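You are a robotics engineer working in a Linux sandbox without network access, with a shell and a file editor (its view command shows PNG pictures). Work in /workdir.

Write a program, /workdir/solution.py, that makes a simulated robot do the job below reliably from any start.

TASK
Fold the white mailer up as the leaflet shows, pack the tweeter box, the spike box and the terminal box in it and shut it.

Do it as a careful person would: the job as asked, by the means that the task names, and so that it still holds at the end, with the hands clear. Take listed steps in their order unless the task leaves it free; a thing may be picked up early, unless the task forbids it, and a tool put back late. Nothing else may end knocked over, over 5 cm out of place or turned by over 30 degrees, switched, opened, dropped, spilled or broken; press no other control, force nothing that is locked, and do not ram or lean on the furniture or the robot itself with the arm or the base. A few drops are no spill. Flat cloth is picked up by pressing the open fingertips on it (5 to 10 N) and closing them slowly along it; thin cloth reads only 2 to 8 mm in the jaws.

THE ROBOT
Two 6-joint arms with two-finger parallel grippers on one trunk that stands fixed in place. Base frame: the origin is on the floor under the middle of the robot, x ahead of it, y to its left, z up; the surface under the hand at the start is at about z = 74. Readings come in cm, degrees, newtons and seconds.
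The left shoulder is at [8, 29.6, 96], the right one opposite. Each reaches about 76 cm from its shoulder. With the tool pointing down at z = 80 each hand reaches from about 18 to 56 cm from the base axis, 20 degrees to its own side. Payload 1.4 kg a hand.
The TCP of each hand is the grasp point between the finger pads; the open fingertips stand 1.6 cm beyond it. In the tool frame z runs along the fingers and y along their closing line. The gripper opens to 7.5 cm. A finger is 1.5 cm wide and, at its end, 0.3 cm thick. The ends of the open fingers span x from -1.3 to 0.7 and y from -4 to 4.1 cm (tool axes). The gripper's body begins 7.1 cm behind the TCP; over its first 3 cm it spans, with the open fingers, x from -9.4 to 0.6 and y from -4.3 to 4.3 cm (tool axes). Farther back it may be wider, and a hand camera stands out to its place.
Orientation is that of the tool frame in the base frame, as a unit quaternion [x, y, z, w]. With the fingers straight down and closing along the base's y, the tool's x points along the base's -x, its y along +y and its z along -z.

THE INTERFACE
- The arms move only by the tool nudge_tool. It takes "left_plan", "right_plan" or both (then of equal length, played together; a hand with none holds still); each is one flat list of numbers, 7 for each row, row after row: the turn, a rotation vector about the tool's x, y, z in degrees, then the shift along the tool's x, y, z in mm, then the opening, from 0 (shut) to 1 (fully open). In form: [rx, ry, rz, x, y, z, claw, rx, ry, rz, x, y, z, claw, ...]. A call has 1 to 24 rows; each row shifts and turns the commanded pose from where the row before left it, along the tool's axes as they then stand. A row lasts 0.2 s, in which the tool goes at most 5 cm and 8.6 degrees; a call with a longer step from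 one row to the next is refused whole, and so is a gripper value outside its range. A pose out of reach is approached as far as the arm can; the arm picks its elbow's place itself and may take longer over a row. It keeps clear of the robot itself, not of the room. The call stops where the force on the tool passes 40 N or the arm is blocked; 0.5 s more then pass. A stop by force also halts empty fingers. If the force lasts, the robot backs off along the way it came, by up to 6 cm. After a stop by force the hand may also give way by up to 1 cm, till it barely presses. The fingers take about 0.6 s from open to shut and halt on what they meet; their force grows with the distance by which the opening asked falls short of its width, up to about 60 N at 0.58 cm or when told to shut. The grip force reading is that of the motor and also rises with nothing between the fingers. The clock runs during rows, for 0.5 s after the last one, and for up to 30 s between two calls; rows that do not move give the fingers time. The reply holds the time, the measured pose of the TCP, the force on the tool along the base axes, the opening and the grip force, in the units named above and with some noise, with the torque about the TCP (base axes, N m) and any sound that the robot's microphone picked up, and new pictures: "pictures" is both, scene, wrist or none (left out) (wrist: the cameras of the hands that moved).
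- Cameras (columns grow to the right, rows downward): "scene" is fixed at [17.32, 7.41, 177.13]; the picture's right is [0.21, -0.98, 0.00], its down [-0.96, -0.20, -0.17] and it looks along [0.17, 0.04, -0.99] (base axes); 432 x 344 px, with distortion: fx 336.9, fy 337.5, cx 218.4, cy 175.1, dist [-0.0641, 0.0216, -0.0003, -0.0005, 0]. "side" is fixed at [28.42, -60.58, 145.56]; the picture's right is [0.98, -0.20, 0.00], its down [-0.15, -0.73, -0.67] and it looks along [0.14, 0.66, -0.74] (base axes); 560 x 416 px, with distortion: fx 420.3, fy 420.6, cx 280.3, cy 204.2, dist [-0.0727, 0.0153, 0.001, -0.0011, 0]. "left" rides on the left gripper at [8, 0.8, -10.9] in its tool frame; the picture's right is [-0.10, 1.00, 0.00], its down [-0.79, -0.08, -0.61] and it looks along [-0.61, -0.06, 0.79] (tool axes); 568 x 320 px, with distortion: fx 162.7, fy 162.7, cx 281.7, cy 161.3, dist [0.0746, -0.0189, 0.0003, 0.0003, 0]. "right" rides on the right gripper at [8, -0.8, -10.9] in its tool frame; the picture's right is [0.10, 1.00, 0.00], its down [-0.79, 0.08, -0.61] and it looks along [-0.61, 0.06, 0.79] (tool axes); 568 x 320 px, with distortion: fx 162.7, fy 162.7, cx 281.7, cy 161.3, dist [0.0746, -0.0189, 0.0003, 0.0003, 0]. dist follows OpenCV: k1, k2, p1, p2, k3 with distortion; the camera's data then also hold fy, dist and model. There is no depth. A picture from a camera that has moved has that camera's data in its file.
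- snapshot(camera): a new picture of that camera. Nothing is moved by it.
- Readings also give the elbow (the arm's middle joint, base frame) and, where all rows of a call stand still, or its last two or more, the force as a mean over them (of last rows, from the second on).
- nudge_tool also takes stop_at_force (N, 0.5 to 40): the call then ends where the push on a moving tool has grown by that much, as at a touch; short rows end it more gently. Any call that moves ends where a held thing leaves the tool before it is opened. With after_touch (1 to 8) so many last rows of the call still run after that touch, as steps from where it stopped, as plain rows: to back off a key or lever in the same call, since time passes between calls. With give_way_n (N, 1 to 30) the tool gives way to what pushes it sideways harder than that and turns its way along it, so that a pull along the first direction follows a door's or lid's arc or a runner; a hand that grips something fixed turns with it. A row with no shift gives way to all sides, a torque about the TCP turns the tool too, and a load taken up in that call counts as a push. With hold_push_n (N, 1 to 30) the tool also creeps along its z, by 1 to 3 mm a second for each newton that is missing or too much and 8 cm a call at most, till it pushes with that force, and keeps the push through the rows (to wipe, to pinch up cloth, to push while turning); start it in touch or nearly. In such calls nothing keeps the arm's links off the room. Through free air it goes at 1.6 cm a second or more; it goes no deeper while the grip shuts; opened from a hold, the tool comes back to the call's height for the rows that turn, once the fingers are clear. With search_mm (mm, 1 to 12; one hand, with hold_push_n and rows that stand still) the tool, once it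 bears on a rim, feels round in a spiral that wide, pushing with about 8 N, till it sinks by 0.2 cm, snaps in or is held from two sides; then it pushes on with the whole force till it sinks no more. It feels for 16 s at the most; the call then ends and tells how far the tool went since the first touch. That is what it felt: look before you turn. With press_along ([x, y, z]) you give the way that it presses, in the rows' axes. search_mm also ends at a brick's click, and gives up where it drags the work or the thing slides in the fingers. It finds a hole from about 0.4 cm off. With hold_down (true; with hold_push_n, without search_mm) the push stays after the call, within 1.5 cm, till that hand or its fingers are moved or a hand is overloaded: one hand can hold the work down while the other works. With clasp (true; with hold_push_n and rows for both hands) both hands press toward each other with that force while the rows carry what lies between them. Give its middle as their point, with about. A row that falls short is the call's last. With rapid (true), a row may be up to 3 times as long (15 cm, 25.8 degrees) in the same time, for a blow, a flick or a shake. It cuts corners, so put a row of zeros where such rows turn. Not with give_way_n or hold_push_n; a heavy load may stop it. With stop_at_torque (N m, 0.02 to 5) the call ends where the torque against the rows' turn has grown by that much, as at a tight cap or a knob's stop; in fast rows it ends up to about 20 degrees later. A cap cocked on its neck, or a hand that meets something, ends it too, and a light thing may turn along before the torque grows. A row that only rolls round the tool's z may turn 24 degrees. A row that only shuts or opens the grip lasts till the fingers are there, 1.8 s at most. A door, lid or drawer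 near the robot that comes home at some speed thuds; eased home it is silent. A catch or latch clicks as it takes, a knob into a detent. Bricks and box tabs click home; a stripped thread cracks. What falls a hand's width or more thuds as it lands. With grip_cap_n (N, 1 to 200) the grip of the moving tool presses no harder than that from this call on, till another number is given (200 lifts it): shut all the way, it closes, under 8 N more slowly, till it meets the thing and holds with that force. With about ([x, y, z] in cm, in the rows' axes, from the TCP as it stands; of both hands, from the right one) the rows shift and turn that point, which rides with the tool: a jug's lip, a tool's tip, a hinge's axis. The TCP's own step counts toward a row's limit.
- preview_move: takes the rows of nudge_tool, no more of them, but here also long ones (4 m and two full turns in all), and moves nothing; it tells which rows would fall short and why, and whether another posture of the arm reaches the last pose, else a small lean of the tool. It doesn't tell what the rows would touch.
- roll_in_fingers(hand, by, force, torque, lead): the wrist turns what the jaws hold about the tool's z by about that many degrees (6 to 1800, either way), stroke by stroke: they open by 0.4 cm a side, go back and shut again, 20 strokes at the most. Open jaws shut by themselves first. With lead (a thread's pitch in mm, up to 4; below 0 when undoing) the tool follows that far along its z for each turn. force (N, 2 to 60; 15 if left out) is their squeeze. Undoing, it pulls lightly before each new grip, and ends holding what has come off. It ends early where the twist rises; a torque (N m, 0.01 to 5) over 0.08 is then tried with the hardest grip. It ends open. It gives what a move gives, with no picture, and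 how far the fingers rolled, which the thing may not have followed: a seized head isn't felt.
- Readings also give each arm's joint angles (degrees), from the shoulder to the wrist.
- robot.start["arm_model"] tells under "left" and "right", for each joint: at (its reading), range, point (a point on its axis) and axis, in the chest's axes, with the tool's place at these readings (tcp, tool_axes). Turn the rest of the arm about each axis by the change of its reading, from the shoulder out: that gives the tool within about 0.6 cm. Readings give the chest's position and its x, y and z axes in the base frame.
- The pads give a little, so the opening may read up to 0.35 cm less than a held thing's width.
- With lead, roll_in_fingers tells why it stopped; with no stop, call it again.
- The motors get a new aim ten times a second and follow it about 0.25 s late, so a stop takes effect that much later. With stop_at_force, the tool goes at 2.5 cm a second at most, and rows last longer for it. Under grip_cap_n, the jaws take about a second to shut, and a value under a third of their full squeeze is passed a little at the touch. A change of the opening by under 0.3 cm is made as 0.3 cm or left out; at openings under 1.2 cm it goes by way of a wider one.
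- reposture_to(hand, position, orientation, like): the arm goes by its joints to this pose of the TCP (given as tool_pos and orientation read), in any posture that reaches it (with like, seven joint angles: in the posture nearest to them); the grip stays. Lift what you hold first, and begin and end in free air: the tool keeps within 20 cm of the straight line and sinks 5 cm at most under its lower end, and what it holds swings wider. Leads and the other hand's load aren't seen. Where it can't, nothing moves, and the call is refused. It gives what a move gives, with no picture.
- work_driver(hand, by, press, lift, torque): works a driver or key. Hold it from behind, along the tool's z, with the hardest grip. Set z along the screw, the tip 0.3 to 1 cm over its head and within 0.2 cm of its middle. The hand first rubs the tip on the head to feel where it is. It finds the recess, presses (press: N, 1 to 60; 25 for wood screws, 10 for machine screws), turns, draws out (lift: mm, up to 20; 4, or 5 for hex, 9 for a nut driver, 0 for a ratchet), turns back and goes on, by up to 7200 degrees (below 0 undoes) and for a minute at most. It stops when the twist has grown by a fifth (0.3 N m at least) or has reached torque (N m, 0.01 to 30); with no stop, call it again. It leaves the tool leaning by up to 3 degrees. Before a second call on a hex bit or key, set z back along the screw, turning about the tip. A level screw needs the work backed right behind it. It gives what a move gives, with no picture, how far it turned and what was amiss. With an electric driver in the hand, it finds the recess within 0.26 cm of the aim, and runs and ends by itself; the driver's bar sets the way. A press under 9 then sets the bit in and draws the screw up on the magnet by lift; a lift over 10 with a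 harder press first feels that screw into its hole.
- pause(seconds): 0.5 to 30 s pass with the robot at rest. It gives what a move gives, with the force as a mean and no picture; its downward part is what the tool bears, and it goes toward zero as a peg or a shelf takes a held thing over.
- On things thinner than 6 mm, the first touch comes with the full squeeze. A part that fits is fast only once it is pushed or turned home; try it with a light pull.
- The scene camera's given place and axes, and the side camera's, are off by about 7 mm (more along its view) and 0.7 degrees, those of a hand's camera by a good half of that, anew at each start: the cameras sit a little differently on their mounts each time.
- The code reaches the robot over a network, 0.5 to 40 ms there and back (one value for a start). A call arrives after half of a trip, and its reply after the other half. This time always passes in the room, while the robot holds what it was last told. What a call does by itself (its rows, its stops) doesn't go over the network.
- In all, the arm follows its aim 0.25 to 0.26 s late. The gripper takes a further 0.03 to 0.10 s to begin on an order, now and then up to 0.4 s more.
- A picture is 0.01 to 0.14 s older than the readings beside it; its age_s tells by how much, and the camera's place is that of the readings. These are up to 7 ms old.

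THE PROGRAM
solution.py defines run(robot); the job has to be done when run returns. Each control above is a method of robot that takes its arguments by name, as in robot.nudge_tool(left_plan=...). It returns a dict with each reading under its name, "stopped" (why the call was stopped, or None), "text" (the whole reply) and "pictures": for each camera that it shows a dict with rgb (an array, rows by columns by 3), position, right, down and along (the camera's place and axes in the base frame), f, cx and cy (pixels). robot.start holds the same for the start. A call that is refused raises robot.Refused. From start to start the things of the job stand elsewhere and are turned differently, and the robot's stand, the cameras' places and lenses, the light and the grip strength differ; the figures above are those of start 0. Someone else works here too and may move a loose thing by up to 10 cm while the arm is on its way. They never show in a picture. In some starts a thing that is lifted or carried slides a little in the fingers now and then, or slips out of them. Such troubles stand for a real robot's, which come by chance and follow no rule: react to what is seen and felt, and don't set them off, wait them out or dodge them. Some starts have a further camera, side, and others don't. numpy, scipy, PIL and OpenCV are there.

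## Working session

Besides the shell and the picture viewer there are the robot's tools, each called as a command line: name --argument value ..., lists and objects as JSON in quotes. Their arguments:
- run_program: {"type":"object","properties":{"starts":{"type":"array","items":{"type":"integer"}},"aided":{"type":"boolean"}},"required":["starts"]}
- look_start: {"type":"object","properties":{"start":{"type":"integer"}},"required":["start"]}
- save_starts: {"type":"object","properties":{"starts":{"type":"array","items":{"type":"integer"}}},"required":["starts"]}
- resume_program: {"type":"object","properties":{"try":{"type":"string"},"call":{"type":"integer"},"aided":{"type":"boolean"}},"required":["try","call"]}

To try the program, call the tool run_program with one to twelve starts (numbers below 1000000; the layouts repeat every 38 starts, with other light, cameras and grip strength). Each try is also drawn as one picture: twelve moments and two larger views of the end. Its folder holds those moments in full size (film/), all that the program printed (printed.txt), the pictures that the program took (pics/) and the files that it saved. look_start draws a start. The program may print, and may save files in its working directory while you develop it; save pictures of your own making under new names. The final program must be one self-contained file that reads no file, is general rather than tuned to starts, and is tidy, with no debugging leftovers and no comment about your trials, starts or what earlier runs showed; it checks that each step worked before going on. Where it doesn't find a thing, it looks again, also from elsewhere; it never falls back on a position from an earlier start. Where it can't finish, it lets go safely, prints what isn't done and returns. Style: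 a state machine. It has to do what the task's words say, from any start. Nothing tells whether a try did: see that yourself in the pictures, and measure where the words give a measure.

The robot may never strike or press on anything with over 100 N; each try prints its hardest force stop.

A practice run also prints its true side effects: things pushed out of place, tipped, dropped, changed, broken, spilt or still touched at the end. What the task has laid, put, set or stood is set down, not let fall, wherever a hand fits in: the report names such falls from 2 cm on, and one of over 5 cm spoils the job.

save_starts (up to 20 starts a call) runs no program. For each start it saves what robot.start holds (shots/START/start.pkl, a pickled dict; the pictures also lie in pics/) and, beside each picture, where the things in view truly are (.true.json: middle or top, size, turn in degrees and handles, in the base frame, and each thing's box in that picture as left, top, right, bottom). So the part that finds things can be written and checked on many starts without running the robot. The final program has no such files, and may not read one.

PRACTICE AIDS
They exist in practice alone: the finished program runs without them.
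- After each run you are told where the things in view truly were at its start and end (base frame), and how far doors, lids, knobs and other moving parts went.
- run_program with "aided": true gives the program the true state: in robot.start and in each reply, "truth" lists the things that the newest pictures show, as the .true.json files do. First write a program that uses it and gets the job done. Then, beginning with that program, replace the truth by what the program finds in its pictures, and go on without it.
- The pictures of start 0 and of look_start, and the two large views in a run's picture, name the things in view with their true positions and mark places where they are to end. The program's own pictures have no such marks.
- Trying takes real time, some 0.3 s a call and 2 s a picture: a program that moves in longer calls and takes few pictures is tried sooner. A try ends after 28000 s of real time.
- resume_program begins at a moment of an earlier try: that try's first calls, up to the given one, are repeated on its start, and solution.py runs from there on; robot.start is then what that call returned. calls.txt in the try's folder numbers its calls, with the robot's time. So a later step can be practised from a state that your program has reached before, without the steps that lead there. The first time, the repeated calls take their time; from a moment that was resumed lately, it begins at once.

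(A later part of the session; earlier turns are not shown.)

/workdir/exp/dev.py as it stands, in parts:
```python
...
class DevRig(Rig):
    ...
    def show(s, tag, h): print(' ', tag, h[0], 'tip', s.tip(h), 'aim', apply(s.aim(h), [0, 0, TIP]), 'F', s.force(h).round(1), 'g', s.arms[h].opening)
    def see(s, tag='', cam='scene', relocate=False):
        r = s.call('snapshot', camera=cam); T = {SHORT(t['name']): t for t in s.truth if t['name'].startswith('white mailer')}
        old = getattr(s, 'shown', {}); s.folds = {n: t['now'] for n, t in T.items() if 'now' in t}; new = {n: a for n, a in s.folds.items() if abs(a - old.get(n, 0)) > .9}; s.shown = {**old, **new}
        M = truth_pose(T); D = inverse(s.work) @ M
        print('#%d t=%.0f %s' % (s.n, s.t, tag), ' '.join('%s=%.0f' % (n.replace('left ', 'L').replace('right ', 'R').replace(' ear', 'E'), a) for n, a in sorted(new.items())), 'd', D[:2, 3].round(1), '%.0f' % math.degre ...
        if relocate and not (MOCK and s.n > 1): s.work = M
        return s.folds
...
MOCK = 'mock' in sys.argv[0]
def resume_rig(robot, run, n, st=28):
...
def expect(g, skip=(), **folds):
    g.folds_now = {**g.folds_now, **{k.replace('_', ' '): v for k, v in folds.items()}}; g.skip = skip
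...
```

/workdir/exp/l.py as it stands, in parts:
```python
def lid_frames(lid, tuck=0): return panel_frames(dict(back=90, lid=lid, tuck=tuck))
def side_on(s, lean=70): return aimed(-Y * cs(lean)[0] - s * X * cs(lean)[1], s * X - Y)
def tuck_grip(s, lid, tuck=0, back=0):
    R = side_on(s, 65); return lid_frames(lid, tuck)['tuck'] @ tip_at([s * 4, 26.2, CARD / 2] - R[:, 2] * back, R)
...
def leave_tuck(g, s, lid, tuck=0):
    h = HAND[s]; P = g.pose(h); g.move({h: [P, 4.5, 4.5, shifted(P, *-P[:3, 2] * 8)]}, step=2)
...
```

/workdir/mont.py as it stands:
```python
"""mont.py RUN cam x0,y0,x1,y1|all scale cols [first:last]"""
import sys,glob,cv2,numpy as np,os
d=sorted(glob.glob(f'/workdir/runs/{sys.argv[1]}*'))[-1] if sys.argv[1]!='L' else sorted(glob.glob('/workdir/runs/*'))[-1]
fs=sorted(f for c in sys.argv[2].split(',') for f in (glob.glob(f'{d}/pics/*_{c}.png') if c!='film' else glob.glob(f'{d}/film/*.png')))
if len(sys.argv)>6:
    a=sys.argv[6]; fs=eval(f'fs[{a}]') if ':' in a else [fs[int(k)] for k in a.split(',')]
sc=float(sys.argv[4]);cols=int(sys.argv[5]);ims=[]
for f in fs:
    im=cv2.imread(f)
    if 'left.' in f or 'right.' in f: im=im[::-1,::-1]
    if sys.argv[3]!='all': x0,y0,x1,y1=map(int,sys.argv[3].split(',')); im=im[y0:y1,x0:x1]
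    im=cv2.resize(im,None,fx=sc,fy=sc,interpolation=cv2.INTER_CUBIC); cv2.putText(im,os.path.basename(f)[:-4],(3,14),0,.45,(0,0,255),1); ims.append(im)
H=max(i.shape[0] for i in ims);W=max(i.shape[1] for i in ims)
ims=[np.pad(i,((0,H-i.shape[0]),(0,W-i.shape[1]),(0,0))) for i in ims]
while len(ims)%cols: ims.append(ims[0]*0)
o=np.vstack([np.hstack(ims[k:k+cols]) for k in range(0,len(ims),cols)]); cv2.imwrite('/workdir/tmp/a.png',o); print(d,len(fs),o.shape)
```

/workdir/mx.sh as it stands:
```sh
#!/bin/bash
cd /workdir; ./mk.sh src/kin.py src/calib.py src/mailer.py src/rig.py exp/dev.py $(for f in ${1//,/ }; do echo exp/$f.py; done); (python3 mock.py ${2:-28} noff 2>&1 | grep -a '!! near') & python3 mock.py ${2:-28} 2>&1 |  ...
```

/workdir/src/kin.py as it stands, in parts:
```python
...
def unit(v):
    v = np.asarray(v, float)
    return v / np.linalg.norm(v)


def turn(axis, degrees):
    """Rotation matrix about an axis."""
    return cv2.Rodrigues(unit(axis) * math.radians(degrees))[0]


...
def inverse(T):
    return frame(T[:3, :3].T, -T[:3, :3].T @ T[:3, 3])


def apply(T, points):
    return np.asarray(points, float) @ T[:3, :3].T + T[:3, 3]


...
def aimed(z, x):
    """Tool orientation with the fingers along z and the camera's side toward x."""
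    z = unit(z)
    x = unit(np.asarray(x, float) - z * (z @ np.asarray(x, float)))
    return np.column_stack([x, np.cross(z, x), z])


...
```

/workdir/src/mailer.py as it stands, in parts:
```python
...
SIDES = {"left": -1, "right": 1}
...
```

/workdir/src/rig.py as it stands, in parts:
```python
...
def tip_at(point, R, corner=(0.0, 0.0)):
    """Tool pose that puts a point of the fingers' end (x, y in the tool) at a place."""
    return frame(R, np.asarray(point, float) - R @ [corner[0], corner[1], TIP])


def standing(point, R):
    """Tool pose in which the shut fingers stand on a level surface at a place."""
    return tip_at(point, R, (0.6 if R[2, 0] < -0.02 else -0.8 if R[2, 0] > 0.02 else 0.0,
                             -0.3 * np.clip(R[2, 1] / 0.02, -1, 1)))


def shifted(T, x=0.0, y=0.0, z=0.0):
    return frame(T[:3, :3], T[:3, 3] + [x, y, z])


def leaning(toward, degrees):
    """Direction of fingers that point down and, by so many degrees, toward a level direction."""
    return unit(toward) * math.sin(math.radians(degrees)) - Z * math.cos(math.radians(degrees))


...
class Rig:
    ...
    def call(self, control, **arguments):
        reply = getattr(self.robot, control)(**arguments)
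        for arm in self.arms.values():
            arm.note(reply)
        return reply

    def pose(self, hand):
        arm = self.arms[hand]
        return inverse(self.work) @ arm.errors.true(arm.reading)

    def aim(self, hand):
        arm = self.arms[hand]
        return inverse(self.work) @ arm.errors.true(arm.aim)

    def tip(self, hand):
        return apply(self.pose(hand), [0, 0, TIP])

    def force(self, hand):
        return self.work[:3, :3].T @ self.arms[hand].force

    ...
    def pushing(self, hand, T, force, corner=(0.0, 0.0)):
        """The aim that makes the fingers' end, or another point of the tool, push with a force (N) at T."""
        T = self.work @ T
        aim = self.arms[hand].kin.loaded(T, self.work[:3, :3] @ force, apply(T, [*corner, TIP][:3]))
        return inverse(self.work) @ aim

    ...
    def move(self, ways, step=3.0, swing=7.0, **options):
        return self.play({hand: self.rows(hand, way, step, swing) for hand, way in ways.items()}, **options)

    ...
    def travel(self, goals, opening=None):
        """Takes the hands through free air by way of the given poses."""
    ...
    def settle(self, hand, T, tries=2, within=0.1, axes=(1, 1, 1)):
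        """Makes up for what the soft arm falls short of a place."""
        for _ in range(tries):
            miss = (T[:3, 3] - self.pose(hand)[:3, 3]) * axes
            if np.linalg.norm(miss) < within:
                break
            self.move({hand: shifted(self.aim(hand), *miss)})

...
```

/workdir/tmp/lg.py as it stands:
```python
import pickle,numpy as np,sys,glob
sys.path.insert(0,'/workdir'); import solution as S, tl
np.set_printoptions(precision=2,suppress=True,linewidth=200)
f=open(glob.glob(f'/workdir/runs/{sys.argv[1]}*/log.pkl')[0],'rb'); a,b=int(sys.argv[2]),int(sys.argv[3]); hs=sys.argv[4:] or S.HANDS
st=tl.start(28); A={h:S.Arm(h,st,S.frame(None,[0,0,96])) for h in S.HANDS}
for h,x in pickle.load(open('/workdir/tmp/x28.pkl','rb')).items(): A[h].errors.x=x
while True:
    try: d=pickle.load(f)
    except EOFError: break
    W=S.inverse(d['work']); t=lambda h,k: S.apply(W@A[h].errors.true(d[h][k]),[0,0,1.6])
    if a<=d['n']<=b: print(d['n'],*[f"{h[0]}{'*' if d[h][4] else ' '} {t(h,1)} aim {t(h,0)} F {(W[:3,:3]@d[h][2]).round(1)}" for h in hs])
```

resume_program --try "070_start28" --call 285 --aided true

```text
start 28: the program ran to its end; ended at 502 s after 65 calls; force stops 0; side effects: none; picture: runs/071_start28/film.png
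truly, at the start (base frame, cm): white mailer middle [35.5, 1.8, 74.1], turned -90.0 degrees; tweeter box middle [50.2, 34.7, 74.9], turned 11.0 degrees; white mailer inside top [35.9, 1.8, 74.3], turned -90.0 degrees; spike box middle [58.6, -23.6, 74.8], turned 80.0 degrees; terminal box middle [41.7, -29.9, 74.8], turned 43.0 degrees; white mailer left outer wall middle [35.4, 15.8, 74.1], turned to -0.0 degrees (shut 90.0, open 0.0); white mailer left front ear middle [26.0, 14.4, 74.1], turned to -0.0 degrees (shut 90.0, open 0.0); white mailer left wall top middle [35.4, 19.8, 74.1], turned to 0.0 degrees (shut 90.0, open 0.0); red lead middle [36.4, -63.0, 74.3]; white mailer front wall middle [25.9, 1.8, 74.1], turned to -0.0 degrees (shut 90.0, open 0.0); white mailer left back ear middle [44.8, 14.5, 74.1], turned to 0.0 degrees (shut 90.0, open 0.0); white mailer left inner wall middle [35.4, 23.7, 74.1], turned to 0.0 degrees (shut 90.0, open 0.0); white mailer back wall middle [45.0, 1.8, 74.1], turned to -0.0 degrees (shut 90.0, open 0.0); red plug middle [48.8, -60.6, 74.7], turned -90.0 degrees; red plug middle [48.8, -65.4, 74.7], turned -90.0 degrees; white mailer right front ear middle [26.1, -10.9, 74.1], turned to -0.0 degrees (shut 90.0, open 0.0)
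truly, at the end (base frame, cm): white mailer middle [36.2, 2.0, 74.1], turned -102.0 degrees; tweeter box middle [39.0, 1.1, 75.2], turned -13.0 degrees; white mailer inside top [36.6, 1.9, 74.3], turned -102.0 degrees; spike box middle [39.1, 6.9, 75.1], turned -17.0 degrees; terminal box middle [37.0, -4.8, 75.1], turned -13.0 degrees; white mailer tuck flap middle [38.9, 1.4, 94.9], turned to 50.4 degrees (shut 90.0, open 0.0); white mailer right lid wing middle [37.9, -10.3, 87.1], turned to 29.4 degrees (shut 90.0, open 0.0); white mailer left lid wing middle [41.0, 10.0, 87.1], turned to 96.1 degrees (shut 90.0, open 0.0); white mailer lid middle [41.7, 0.8, 87.2], turned to 1.6 degrees (shut 90.0, open 0.0); white mailer right wall top middle [34.1, -7.8, 81.5], turned to 83.2 degrees (shut 90.0, open 0.0); white mailer right outer wall middle [34.0, -8.1, 77.8], turned to 89.7 degrees (shut 90.0, open 0.0); white mailer left wall top middle [38.4, 11.7, 81.5], turned to 89.0 degrees (shut 90.0, open 0.0); white mailer right inner wall middle [34.2, -7.5, 77.9], turned to 96.2 degrees (shut 90.0, open 0.0); white mailer left inner wall middle [38.3, 11.4, 77.9], turned to 90.5 degrees (shut 90.0, open 0.0); white mailer left outer wall middle [38.4, 12.1, 77.8], turned to 89.6 degrees (shut 90.0, open 0.0); white mailer back wall middle [42.0, 0.7, 77.8], turned to 90.5 degrees (shut 90.0, open 0.0)
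truly, parts that move: white mailer left outer wall turns from 90 (shut) to 0 (open) degrees: -0 at the start, -0 to 89.6 on the way, 89.6 at the end; white mailer left front ear turns from 90 (shut) to 0 (open) degrees: -0 at the start, -0 to -0 on the way, -0 at the end; white mailer left wall top turns from 90 (shut) to 0 (open) degrees: 0 at the start, 0 to 89.7 on the way, 89 at the end; white mailer front wall turns from 90 (shut) to 0 (open) degrees: -0 at the start, -0 to 90.9 on the way, 90.5 at the end; white mailer left back ear turns from 90 (shut) to 0 (open) degrees: 0 at the start, 0 to 0 on the way, 0 at the end; white mailer left inner wall turns from 90 (shut) to 0 (open) degrees: 0 at the start, 0 to 90.5 on the way, 90.5 at the end; white mailer back wall turns from 90 (shut) to 0 (open) degrees: -0 at the start, -0 to 91 on the way, 90.5 at the end; white mailer right front ear turns from 90 (shut) to 0 (open) degrees: -0 at the start, -0 to 89.5 on the way, 89.5 at the end
#286 t=36  Linner=90 Louter=90 Ltop=90 lid=-19 RbackE=90 RfrontE=90 Rinner=96 Router=90 Rtop=84 d [-0.2  0.1] 0 
  picked l tip [-36.19  19.92   0.46] aim [-36.25  19.48  -0.58] F [ 0.6 -2.2  1.9] g 5.55
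#294 t=429 over back=89 front=91 tuck=-1 d [0. 0.] 0 
  put l tip [-0.05  0.47  0.92] aim [-0.02  0.36 -0.31] F [ 0.6 -0.5  0.5] g 6.36
#301 t=436 packed  d [0. 0.] 0 
    tweeter box [0.  0.3 1.2] -2.0 0
    spike box [-5.9  0.7  1.1] -8.0 0
    terminal box [6.3 0.6 1.1] 3.0 0
#303 t=438   d [-0.  0.] 0 
  tuck r tip [ 3.87 10.16 19.58] aim [ 5.03  8.9  16.25] F [-0.3  3.7  7.6] g 0.21
#309 t=447  lid=-21 tuck=2 d [0. 0.] 0 
#313 t=454 [-12.59  20.07   0.38] [-2.4  3.2 -2.7] g 4.97 back=91 Lwing=34 lid=-23 d [ 0.  -0.8] 1 
#315 t=456 [-7.71 20.21  0.84] [-1.7  0.6 -0.7] g 4.56 Lwing=123 d [ 0.  -0.8] 1 
#317 t=458 [-6.16 20.36  0.74] [-2.5 -2.7 -0.2] g 0.62 Lwing=172 d [ 0.  -0.8] 0 
#321 t=465 wing Lwing=97 d [ 0.  -0.8] 0 
  >>322 left hand out of reach, approached as far as the arm can: row 4 (row 4: joint 4 at its end (1 is at the shoulder); short by 0.9 cm and 1.0 degrees)
  tuck l tip [-4.14 10.04 19.51] aim [-4.12  8.5  16.78] F [-1.8  0.   2.7] g 0.21
#327 t=474   d [ 0.  -0.8] 0 
#331 t=479 [12.26 19.54  0.12] [ 3.3  2.1 -1.6] g 4.91 Rwing=23 tuck=0 d [-0.  -1.3] -0 
#333 t=481 [ 8.43 19.56 -0.82] [ 7.7  2.8 -2.2] g 4.55 lid=-26 Rwing=35 tuck=1 d [-0.7 -2. ] -0 
#335 t=483 [ 6.15 19.84 -0.22] [ 1.4 -0.4 -0.6] g 0.67 back=90 d [-0.7 -2.3] 0 tilt 1
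#339 t=490 wing back=89 d [ 0.7 -4. ] -2 
#341 t=495 tuck [-2.2 -1.2  4.6] lid=20 Rwing=34 tuck=95 d [ 0.6 -3. ] -3 tilt 30
#343 t=496 lid [1.8 0.2 2.7] lid=2 tuck=92 d [ 0.3 -3.1] -5 tilt 8
#345 t=497 lid [ 1.7 -1.1  3.1] lid=7 tuck=79 d [-1.3 -2.2] -7 tilt 11
#347 t=498 lid [ 2.5 -0.1  4.7] back=90 lid=20 Rwing=32 tuck=62 d [-2.2 -1. ] -12 tilt 19
#349 t=502 free Lwing=96 lid=2 Rwing=29 tuck=50 d [-2.5 -1.3] -12 
#350 t=502   d [-2.5 -1.3] -12
```

```bash
cd /workdir; python3 mont.py 071 left,right all 0.7 4 2:18; python3 tmp/lg.py 071 304 349
```

```text
/workdir/runs/071_start28 15 (896, 1592, 3)
304 l  [-24.07  -2.64  14.66] aim [-24.  -3.  14.] F [ 0.4 -0.2 -0.6] r* [10.87 11.05 23.38] aim [11.24 11.19 22.94] F [-0.7 -3.2 -0.8]
305 l  [-24.07  -2.64  14.66] aim [-24.  -3.  14.] F [ 0.5 -0.  -0.2] r* [ 3.7  10.41 20.59] aim [ 4.   10.13 19.74] F [0.7 0.5 0.5]
306 l  [-24.06  -2.64  14.65] aim [-24.  -3.  14.] F [ 0.2 -0.2 -0.1] r* [ 4.05 10.01 19.42] aim [ 4.29  9.86 18.9 ] F [0.1 1.3 0.7]
307 l  [-24.06  -2.64  14.65] aim [-24.  -3.  14.] F [-0.2  0.8 -1. ] r* [ 3.97 10.02 19.58] aim [ 4.24 10.   19.21] F [-0.2 -2.7 -0.6]
308 l  [-24.06  -2.64  14.66] aim [-24.  -3.  14.] F [-0.2  1.2 -0.4] r* [ 3.87 10.16 19.58] aim [ 5.03  8.9  16.25] F [-0.3  3.7  7.6]
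310 l* [-18.61  12.43  13.24] aim [-18.39  11.73  12.34] F [ 1.1 -2.6 -0.1] r  [ 3.87 10.15 19.56] aim [ 5.03  8.9  16.25] F [-0.3  3.5  7.2]
311 l* [-12.72  12.22  12.62] aim [-12.39  11.75  12.42] F [-1.8  2.4 -0.3] r  [ 3.88 10.15 19.55] aim [ 5.03  8.9  16.25] F [-0.4  3.9  5.1]
312 l* [-12.59   7.91  14.02] aim [-11.49   6.88  14.23] F [-2.4  3.2 -2.7] r  [ 3.82  9.62 19.47] aim [ 5.03  8.9  16.25] F [0.5 2.  6.7]
314 l* [-7.71  7.52 14.3 ] aim [-6.92  7.39 14.13] F [-1.7  0.6 -0.7] r  [ 3.81  9.69 19.43] aim [ 5.03  8.9  16.25] F [1.  2.5 5.1]
316 l* [-6.16  7.67 14.41] aim [-5.56  7.84 13.76] F [-2.5 -2.7 -0.2] r  [ 3.83  9.7  19.42] aim [ 5.03  8.9  16.25] F [0.6 0.9 6.9]
318 l  [-6.09  7.73 14.42] aim [-5.56  7.84 13.76] F [-1.5 -1.9 -0.4] r  [ 3.84  9.74 19.41] aim [ 5.03  8.9  16.25] F [0.6 0.3 5.9]
319 l* [-10.25   6.77  15.48] aim [-10.12   6.48  14.23] F [ 0.8 -1.8  0.7] r  [ 3.84  9.74 19.41] aim [ 5.03  8.9  16.25] F [0.6 1.5 5. ]
320 l* [-17.53   7.24  15.22] aim [-17.47   6.99  14.05] F [-0.3  2.   0.1] r  [ 3.83  9.74 19.4 ] aim [ 5.03  8.9  16.25] F [0.4 1.9 4.7]
322 l* [-11.75  12.48  23.22] aim [-11.25  11.23  22.94] F [ 1.8 -4.8 -0.8] r  [ 3.84  9.74 19.4 ] aim [ 5.03  8.9  16.25] F [0.2 1.4 5.2]
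323 l* [-4.45 10.52 19.46] aim [-4.   10.13 19.74] F [-0.4  3.2  1. ] r  [ 3.84  9.74 19.4 ] aim [ 5.03  8.9  16.25] F [-0.4  0.8  4.5]
324 l* [-4.16 10.12 19.85] aim [-3.54  9.73 20.04] F [0.7 1.8 0.5] r  [ 3.84  9.75 19.4 ] aim [ 5.03  8.9  16.25] F [-0.4  1.9  6.2]
325 l* [-4.14 10.04 19.51] aim [-4.12  8.5  16.78] F [-1.8  0.   2.7] r  [ 3.84  9.73 19.39] aim [ 5.03  8.9  16.25] F [0.3 0.8 4.8]
326 l  [-4.12  9.97 19.54] aim [-4.12  8.5  16.78] F [-1.9 -0.6  4.3] r* [10.52 10.73 22.68] aim [11.06 10.87 22.61] F [-0.8 -0.7 -0.9]
328 l  [-4.12  9.96 19.55] aim [-4.12  8.5  16.78] F [-2. -1.  5.] r* [17.83 12.01 13.03] aim [18.39 11.8  12.39] F [ 0.9  1.7 -0.4]
329 l  [-4.12  9.95 19.56] aim [-4.12  8.5  16.78] F [-1.4 -0.1  3.2] r* [12.31 11.8  12.9 ] aim [12.39 11.75 12.42] F [-1.2 -3.   0.6]
330 l  [-4.06  9.45 19.6 ] aim [-4.12  8.5  16.78] F [-2.3 -0.8  3.9] r* [12.26  7.98 13.44] aim [11.5   6.9  14.22] F [ 3.3  2.1 -1.6]
332 l  [-4.63  9.29 19.49] aim [-4.12  8.5  16.78] F [-6.1 -1.   3.8] r* [ 8.43  8.88 13.15] aim [ 6.91  7.39 14.13] F [ 7.7  2.8 -2.2]
334 l  [-4.58  9.18 19.45] aim [-4.12  8.5  16.78] F [-3.4 -0.2  4.3] r* [ 6.15  8.41 13.61] aim [ 5.56  7.84 13.76] F [ 1.4 -0.4 -0.6]
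336 l  [-4.57  9.17 19.44] aim [-4.12  8.5  16.78] F [-3.6 -1.1  5.2] r  [ 6.12  8.42 13.62] aim [ 5.56  7.84 13.76] F [ 0.8 -0.5 -0.8]
337 l  [-3.27  7.8  19.45] aim [-4.12  8.5  16.78] F [-0.7 -1.1  3.8] r* [ 9.75  7.38 14.12] aim [10.12  6.48 14.23] F [-1.1  1.5 -1.3]
338 l  [-3.29  8.22 19.26] aim [-4.12  8.5  16.78] F [ 0.8 -0.2  1. ] r* [16.71  7.23 14.75] aim [17.47  7.   14.05] F [-1.2 -1.1  0.7]
340 l* [-3.05  6.73 17.69] aim [-3.37  6.14 13.91] F [-2.2 -1.2  4.6] r  [16.73  7.24 14.75] aim [17.47  7.   14.05] F [-1.2 -0.3 -0.5]
342 l* [-2.36  3.48 19.62] aim [-3.82  3.22 15.17] F [1.8 0.2 2.7] r  [16.73  7.25 14.74] aim [17.47  7.   14.05] F [-0.2 -1.1  0.6]
344 l* [-1.88  0.71 20.85] aim [-4.33 -0.09 14.68] F [ 1.7 -1.1  3.1] r  [16.73  7.25 14.74] aim [17.47  7.   14.05] F [-1.1 -1.6  0. ]
346 l* [-0.67 -1.48 21.34] aim [-4.91 -3.18 13.45] F [ 2.5 -0.1  4.7] r  [16.73  7.25 14.74] aim [17.47  7.   14.05] F [-1.1 -1.4 -0.7]
348 l* [-7.89 -2.9  24.85] aim [-7.7  -3.4  24.68] F [ 0.7  0.5 -0.8] r  [16.74  7.26 14.74] aim [17.47  7.   14.05] F [-1.  -1.4 -0.7]
```

View /workdir/tmp/a.png

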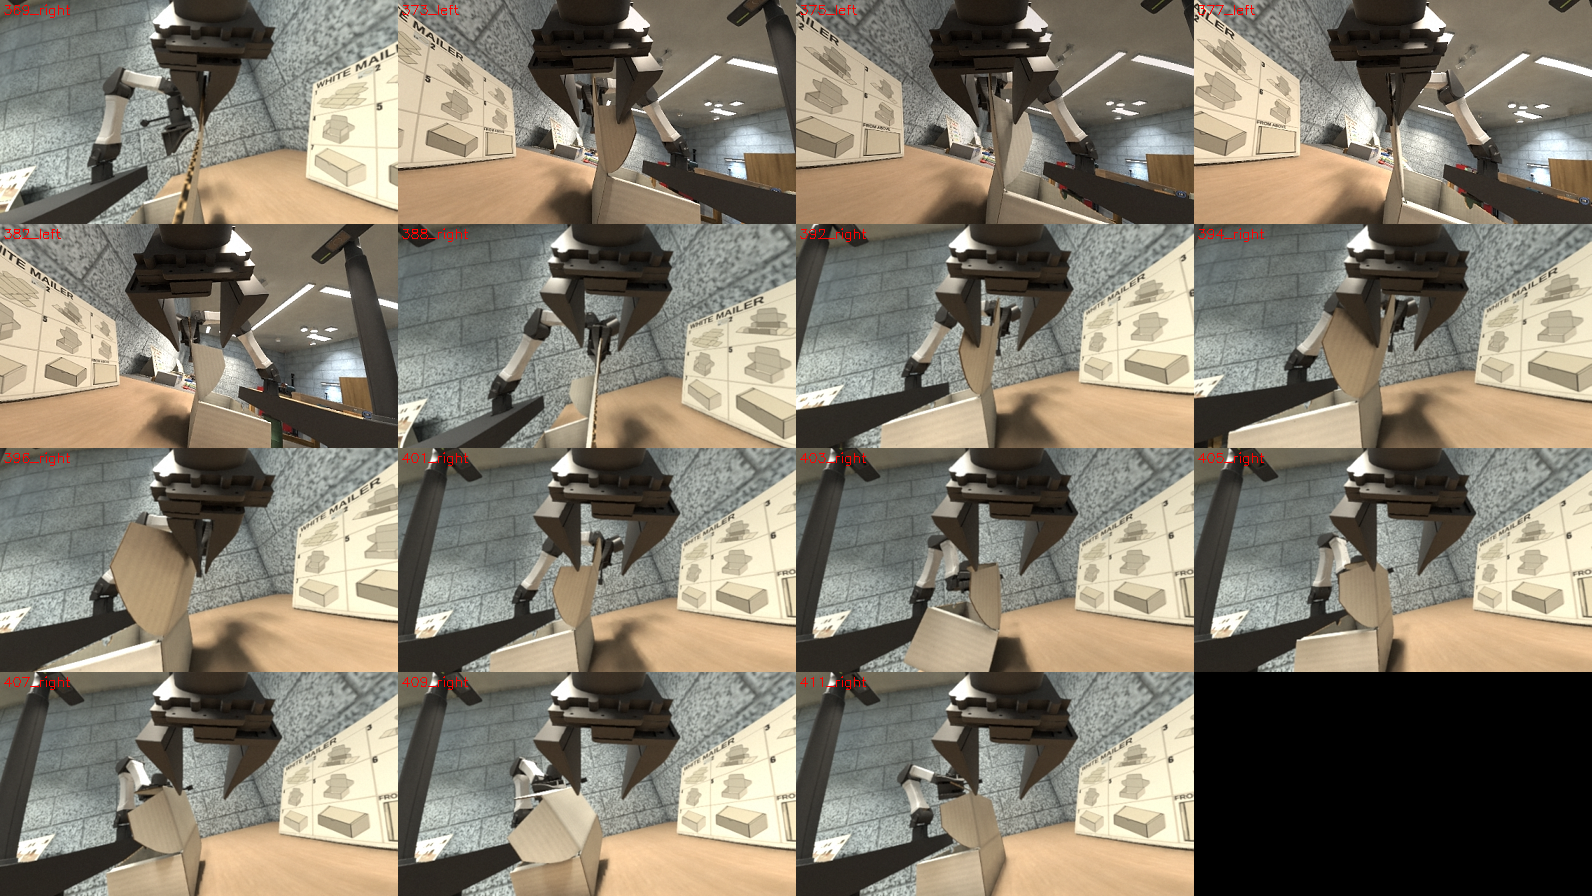

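```bash
cd /workdir; cat >> exp/l.py <<'E'
def goods_pose(k, lean, y=1.4): s = SIDES[k]; return standing([s * 1.2, y, 2.1], turn(Y, s * 8) @ aimed(leaning(Y, lean), -Y))
def hold_goods(g, k, lean=21, force=15):
    s = SIDES[k]; T = goods_pose(k, lean); H = goods_pose(k, 35, -2)
    g.travel({k: [shifted(H, x=s * 14, y=-6, z=9), shifted(H, x=s * 3, y=-2, z=8.5), shifted(H, z=7), shifted(T, y=-1, z=3)]}, 0)
    g.move({k: shifted(T, z=.8)}, step=1.5); g.settle(k, shifted(T, z=.8), 1, .3)
    miss = (g.aim(k)[:3, 3] - g.pose(k)[:3, 3]) * [1, 1, 0]
    g.move({k: [shifted(T, *miss), shifted(g.pushing(k, T, -Z * force), *miss)]}, step=.6); g.show('hold', k); return miss
def leave_goods(g, k):
    s = SIDES[k]; P = g.pose(k); H = goods_pose(k, 40, -3)
    g.move({k: [P, shifted(P, y=-1, z=2), shifted(H, z=5), shifted(H, y=-4, z=8)]}, step=2.5); g.travel({k: standing([s * 22, -6, 14], aimed(leaning(Y - s * X, 35), s * X - Y))})
def wing(g, s, lid, debug=True):
    h = HAND[s]; F = lid_frames(lid + 11)['lid']; R = side_on(s)
    def K(u, z, back, push=0):
        w = max(0, z - back); T = F @ tip_at([s * (9.22 + u), 19.8, .15 + z - w / 2], R)
        return g.pushing(h, T, F[:3, :3] @ unit([-s * z, 0, u]) * push), w
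    S = K(3.6, -4, 0)[0]
    g.travel({h: shifted(S, x=s * 6)}, 0); g.move({h: S}, step=2)
    ways = [[K(3.6, 0, 0, 1), K(3.3, 2.2, -1, 2), K(2.4, 3.5, -2.5, 2)], [K(.8, 3.9, -3, 2), K(-1, 3.5, -3, 2)], [K(-2.4, 2.4, -2, 2), K(-3.3, 1, -1, 1), K(-3.7, .1, -.5), K(-3.7, .1, -.5)]]
    for way in ways if debug else [sum(ways, [])]:
        g.move({h: way}, step=1.2)
        if debug: g.see('%s %s g %s' % (apply(inverse(F), g.tip(h)), g.force(h), g.arms[h].opening), cam=h)
    g.call('pause', seconds=1)
    g.move({h: [K(-3.3, 1.2, -1.5), K(-2, 2.6, -2), K(1, 3, -2.5), K(8, 3, -2.5)]}, step=1.5); g.see('wing', cam=h)
def tuck(g, s, lid, miss, top=108, to=27):
    h, k = HAND[s], HAND[-s]; G = tuck_grip(s, lid)
    g.move({k: shifted(g.pushing(k, goods_pose(k, 45), -Z * 15), *miss)}); g.show('lean', k)
    g.travel({h: tuck_grip(s, lid, back=8)}, 5); g.move({h: G}, step=2); g.settle(h, G, 1, .3); g.move({h: [0] * 2}, grip_cap_n=200)
    g.move({h: [tuck_grip(s, lid, t) for t in np.linspace(0, top, 12)[1:]]}, step=1.5); g.see('tuck %s %s' % (g.tip(h), g.force(h)), cam='side')
    g.move({h: [tuck_grip(s, lid + (to - lid) * k, top + (55 - top) * k) for k in np.linspace(0, 1, 8)[1:]]}, step=1.5); g.see('lid %s %s' % (g.tip(h), g.force(h)), cam='side')
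    g.move({h: tuck_grip(s, 8, 58)}, step=1.5); leave_tuck(g, s, 8); g.see('free', cam=h)
E
cat > exp/l1.py <<'E'
def run(robot):
    g = resume_rig(robot, '071', 303); g.see(relocate=True)
    expect(g, ('base',), front=90, back=90, lid=-19, **{f'{s}_{k}': 90 for s in SIDES for k in ('front_ear', 'back_ear', 'outer', 'top', 'inner')})
    hold_goods(g, 'right'); g.see(cam='right')
    expect(g, ('left wing',)); wing(g, -1, -19)
    expect(g, (), left_wing=96); leave_goods(g, 'right'); lid = g.see(relocate=True).get('lid', -19) if not MOCK else -19
    miss = hold_goods(g, 'left')
    expect(g, ('right wing',)); wing(g, 1, lid)
    expect(g, ('tuck',), right_wing=96); lid = g.see().get('lid', -19) if not MOCK else -19; tuck(g, 1, lid, miss)
    expect(g, (), lid=8, tuck=60); leave_goods(g, 'left'); g.see()
E
./mx.sh lib,h,i,j,k,l,l1
```

```text
  !! body -0.4 right call 321
  !! body 0.1 right call 322
  !! body 0.0 left call 337
  !! body -0.9 left call 348
mock done 31 calls 64.1
  !! near call 306 r plate-lid -0.1 row 1
  !! near call 307 r plate-lid -0.0 row 0
  !! near call 308 r finger-lid -0.1 row 2; r finger-back 0.3 row 3
  !! near call 316 l finger-lid -0.1 row 3; l finger-tuck -0.1 row 3
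  !! near call 319 l finger-lid -0.1 row 0; l finger-tuck 0.2 row 1
  !! near call 321 r finger-back 0.3 row 0; r finger-lid -0.1 row 0
  !! near call 324 l plate-lid -0.1 row 1
  !! near call 325 l plate-lid -0.1 row 0
  !! near call 332 r finger-lid -0.1 row 3; r finger-tuck -0.1 row 3
  !! near call 335 r finger-lid -0.1 row 0; r finger-tuck 0.2 row 1
  !! near call 341 r finger-right wing -0.1 row 19
  !! near call 343 r finger-right wing -0.1 row 0
  !! near call 348 l arm-tuck -1.3 row 0
  !! near call 349 l finger-tuck 0.5 row 1
```

```bash
cd /workdir && ls && cat mx.sh && cat exp/l.py && cat exp/l1.py
```

```text
__pycache__
exp
mk.sh
mock.py
mont.py
mx.sh
pics
pr.sh
runs
shots
solution.py
src
start0
tl.py
tmp
#!/bin/bash
cd /workdir; ./mk.sh src/kin.py src/calib.py src/mailer.py src/rig.py exp/dev.py $(for f in ${1//,/ }; do echo exp/$f.py; done); (python3 mock.py ${2:-28} noff 2>&1 | grep -a '!! near') & python3 mock.py ${2:-28} 2>&1 | grep -a '!!\|Error\|line \|mock done\|spots'; wait
def lid_frames(lid, tuck=0): return panel_frames(dict(back=90, lid=lid, tuck=tuck))
def side_on(s, lean=70): return aimed(-Y * cs(lean)[0] - s * X * cs(lean)[1], s * X - Y)
def tuck_grip(s, lid, tuck=0, back=0):
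    R = side_on(s, 65); return lid_frames(lid, tuck)['tuck'] @ tip_at([s * 4, 26.2, CARD / 2] - R[:, 2] * back, R)
def down_lid(lid): return -lid_frames(lid)['lid'][:3, 1]
def grip_tuck(g, s, lid, come=True):
    h = HAND[s]; G = tuck_grip(s, lid)
    g.travel({h: tuck_grip(s, lid, back=8)}, 5); g.move({h: G}, step=2); g.settle(h, G, 2, .2)
    miss = g.aim(h)[:3, 3] - g.pose(h)[:3, 3]
    g.move({h: [0, 0, 0, shifted(g.pushing(h, G, down_lid(lid) * 6), *miss)]}, step=1, grip_cap_n=200); g.show('tuck', h); return miss
def leave_tuck(g, s, lid, tuck=0):
    h = HAND[s]; P = g.pose(h); g.move({h: [P, 4.5, 4.5, shifted(P, *-P[:3, 2] * 8)]}, step=2)
def wing(g, s, lid, top=174, debug=True):
    h = HAND[s]; F = lid_frames(lid)['lid']; R = side_on(s)
    def K(a, outer=None, push=2):
        r = np.interp(a, [30, 110, 160], [4.3, 3.9, 3.7]); ahead = np.array([-s * cs(a)[1], 0, cs(a)[0]])
        p = np.array([s * (9.22 + r * cs(a)[0]), 19.8, .15 + r * cs(a)[1]]) - ahead * .2
        w = max(0, p[2] - (np.interp(a, [110, 155], [-1.7, 0]) if outer is None else outer))
        T = F @ tip_at(p - Z * w / 2, R)
        return g.pushing(h, T, F[:3, :3] @ ahead * push * np.interp(a, [120, 150], [1, 0])), w
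    S = shifted(K(-40, push=0)[0], *F[:3, :3] @ [0, 0, -1])
    g.travel({h: shifted(S, x=s * 6)}, 0); g.move({h: S}, step=2)
    for A in [range(-40, 51, 15), range(65, 126, 15), [138, 150, 162, top, top]] if debug else [list(range(-40, 126, 15)) + [138, 150, 162, top, top]]:
        g.move({h: [K(a) for a in A]}, step=1.2)
        if debug: g.see('%s %s g %s' % (apply(inverse(F), g.tip(h)), g.force(h), g.arms[h].opening), cam=h)
    g.call('pause', seconds=2)
    g.move({h: [K(a, -.5, 0) for a in (160, 140, 120, 100, 80)]}, step=1.2)
    T, w = K(75, -1.5, 0); g.move({h: [(T, w), shifted(T, x=s * 7)]}, step=2); g.see('wing', cam=h)
def crease_tuck(g, s, lid, miss, top=110, to=35):
    h = HAND[s]; K = lambda l, t, f=5: shifted(g.pushing(h, tuck_grip(s, l, t), down_lid(l) * f), *miss)
    g.move({h: [K(lid, t) for t in range(10, top + 1, 10)]}, step=1.5); g.see('tuck %s' % g.force(h), cam=OTHER[h])
    for part in np.linspace(0, 1, 10)[1:].reshape(3, 3):
        g.move({h: [K(lid + (to - lid) * k, top + (62 - top) * k, 4) for k in part]}, step=1.5); g.see('lid %s' % g.force(h), cam=OTHER[h])
def goods_pose(k, lean, y=1.4): s = SIDES[k]; return standing([s * 1.2, y, 2.1], turn(Y, s * 8) @ aimed(leaning(Y, lean), -Y))
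def hold_goods(g, k, lean=21, force=15):
    s = SIDES[k]; T = goods_pose(k, lean); H = goods_pose(k, 35, -2)
    g.travel({k: [shifted(H, x=s * 14, y=-6, z=9), shifted(H, x=s * 3, y=-2, z=8.5), shifted(H, z=7), shifted(T, y=-1, z=3)]}, 0)
    g.move({k: shifted(T, z=.8)}, step=1.5); g.settle(k, shifted(T, z=.8), 1, .3)
    miss = (g.aim(k)[:3, 3] - g.pose(k)[:3, 3]) * [1, 1, 0]
    g.move({k: [shifted(T, *miss), shifted(g.pushing(k, T, -Z * force), *miss)]}, step=.6); g.show('hold', k); return miss
def leave_goods(g, k):
    s = SIDES[k]; P = g.pose(k); H = goods_pose(k, 40, -3)
    g.move({k: [P, shifted(P, y=-1, z=2), shifted(H, z=5), shifted(H, y=-4, z=8)]}, step=2.5); g.travel({k: standing([s * 22, -6, 14], aimed(leaning(Y - s * X, 35), s * X - Y))})
def wing(g, s, lid, debug=True):
    h = HAND[s]; F = lid_frames(lid + 11)['lid']; R = side_on(s)
    def K(u, z, back, push=0):
        w = max(0, z - back); T = F @ tip_at([s * (9.22 + u), 19.8, .15 + z - w / 2], R)
        return g.pushing(h, T, F[:3, :3] @ unit([-s * z, 0, u]) * push), w
    S = K(3.6, -4, 0)[0]
    g.travel({h: shifted(S, x=s * 6)}, 0); g.move({h: S}, step=2)
    ways = [[K(3.6, 0, 0, 1), K(3.3, 2.2, -1, 2), K(2.4, 3.5, -2.5, 2)], [K(.8, 3.9, -3, 2), K(-1, 3.5, -3, 2)], [K(-2.4, 2.4, -2, 2), K(-3.3, 1, -1, 1), K(-3.7, .1, -.5), K(-3.7, .1, -.5)]]
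    for way in ways if debug else [sum(ways, [])]:
        g.move({h: way}, step=1.2)
        if debug: g.see('%s %s g %s' % (apply(inverse(F), g.tip(h)), g.force(h), g.arms[h].opening), cam=h)
    g.call('pause', seconds=1)
    g.move({h: [K(-3.3, 1.2, -1.5), K(-2, 2.6, -2), K(1, 3, -2.5), K(8, 3, -2.5)]}, step=1.5); g.see('wing', cam=h)
def tuck(g, s, lid, miss, top=108, to=27):
    h, k = HAND[s], HAND[-s]; G = tuck_grip(s, lid)
    g.move({k: shifted(g.pushing(k, goods_pose(k, 45), -Z * 15), *miss)}); g.show('lean', k)
    g.travel({h: tuck_grip(s, lid, back=8)}, 5); g.move({h: G}, step=2); g.settle(h, G, 1, .3); g.move({h: [0] * 2}, grip_cap_n=200)
    g.move({h: [tuck_grip(s, lid, t) for t in np.linspace(0, top, 12)[1:]]}, step=1.5); g.see('tuck %s %s' % (g.tip(h), g.force(h)), cam='side')
    g.move({h: [tuck_grip(s, lid + (to - lid) * k, top + (55 - top) * k) for k in np.linspace(0, 1, 8)[1:]]}, step=1.5); g.see('lid %s %s' % (g.tip(h), g.force(h)), cam='side')
    g.move({h: tuck_grip(s, 8, 58)}, step=1.5); leave_tuck(g, s, 8); g.see('free', cam=h)
def run(robot):
    g = resume_rig(robot, '071', 303); g.see(relocate=True)
    expect(g, ('base',), front=90, back=90, lid=-19, **{f'{s}_{k}': 90 for s in SIDES for k in ('front_ear', 'back_ear', 'outer', 'top', 'inner')})
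    hold_goods(g, 'right'); g.see(cam='right')
    expect(g, ('left wing',)); wing(g, -1, -19)
    expect(g, (), left_wing=96); leave_goods(g, 'right'); lid = g.see(relocate=True).get('lid', -19) if not MOCK else -19
    miss = hold_goods(g, 'left')
    expect(g, ('right wing',)); wing(g, 1, lid)
    expect(g, ('tuck',), right_wing=96); lid = g.see().get('lid', -19) if not MOCK else -19; tuck(g, 1, lid, miss)
    expect(g, (), lid=8, tuck=60); leave_goods(g, 'left'); g.see()
```

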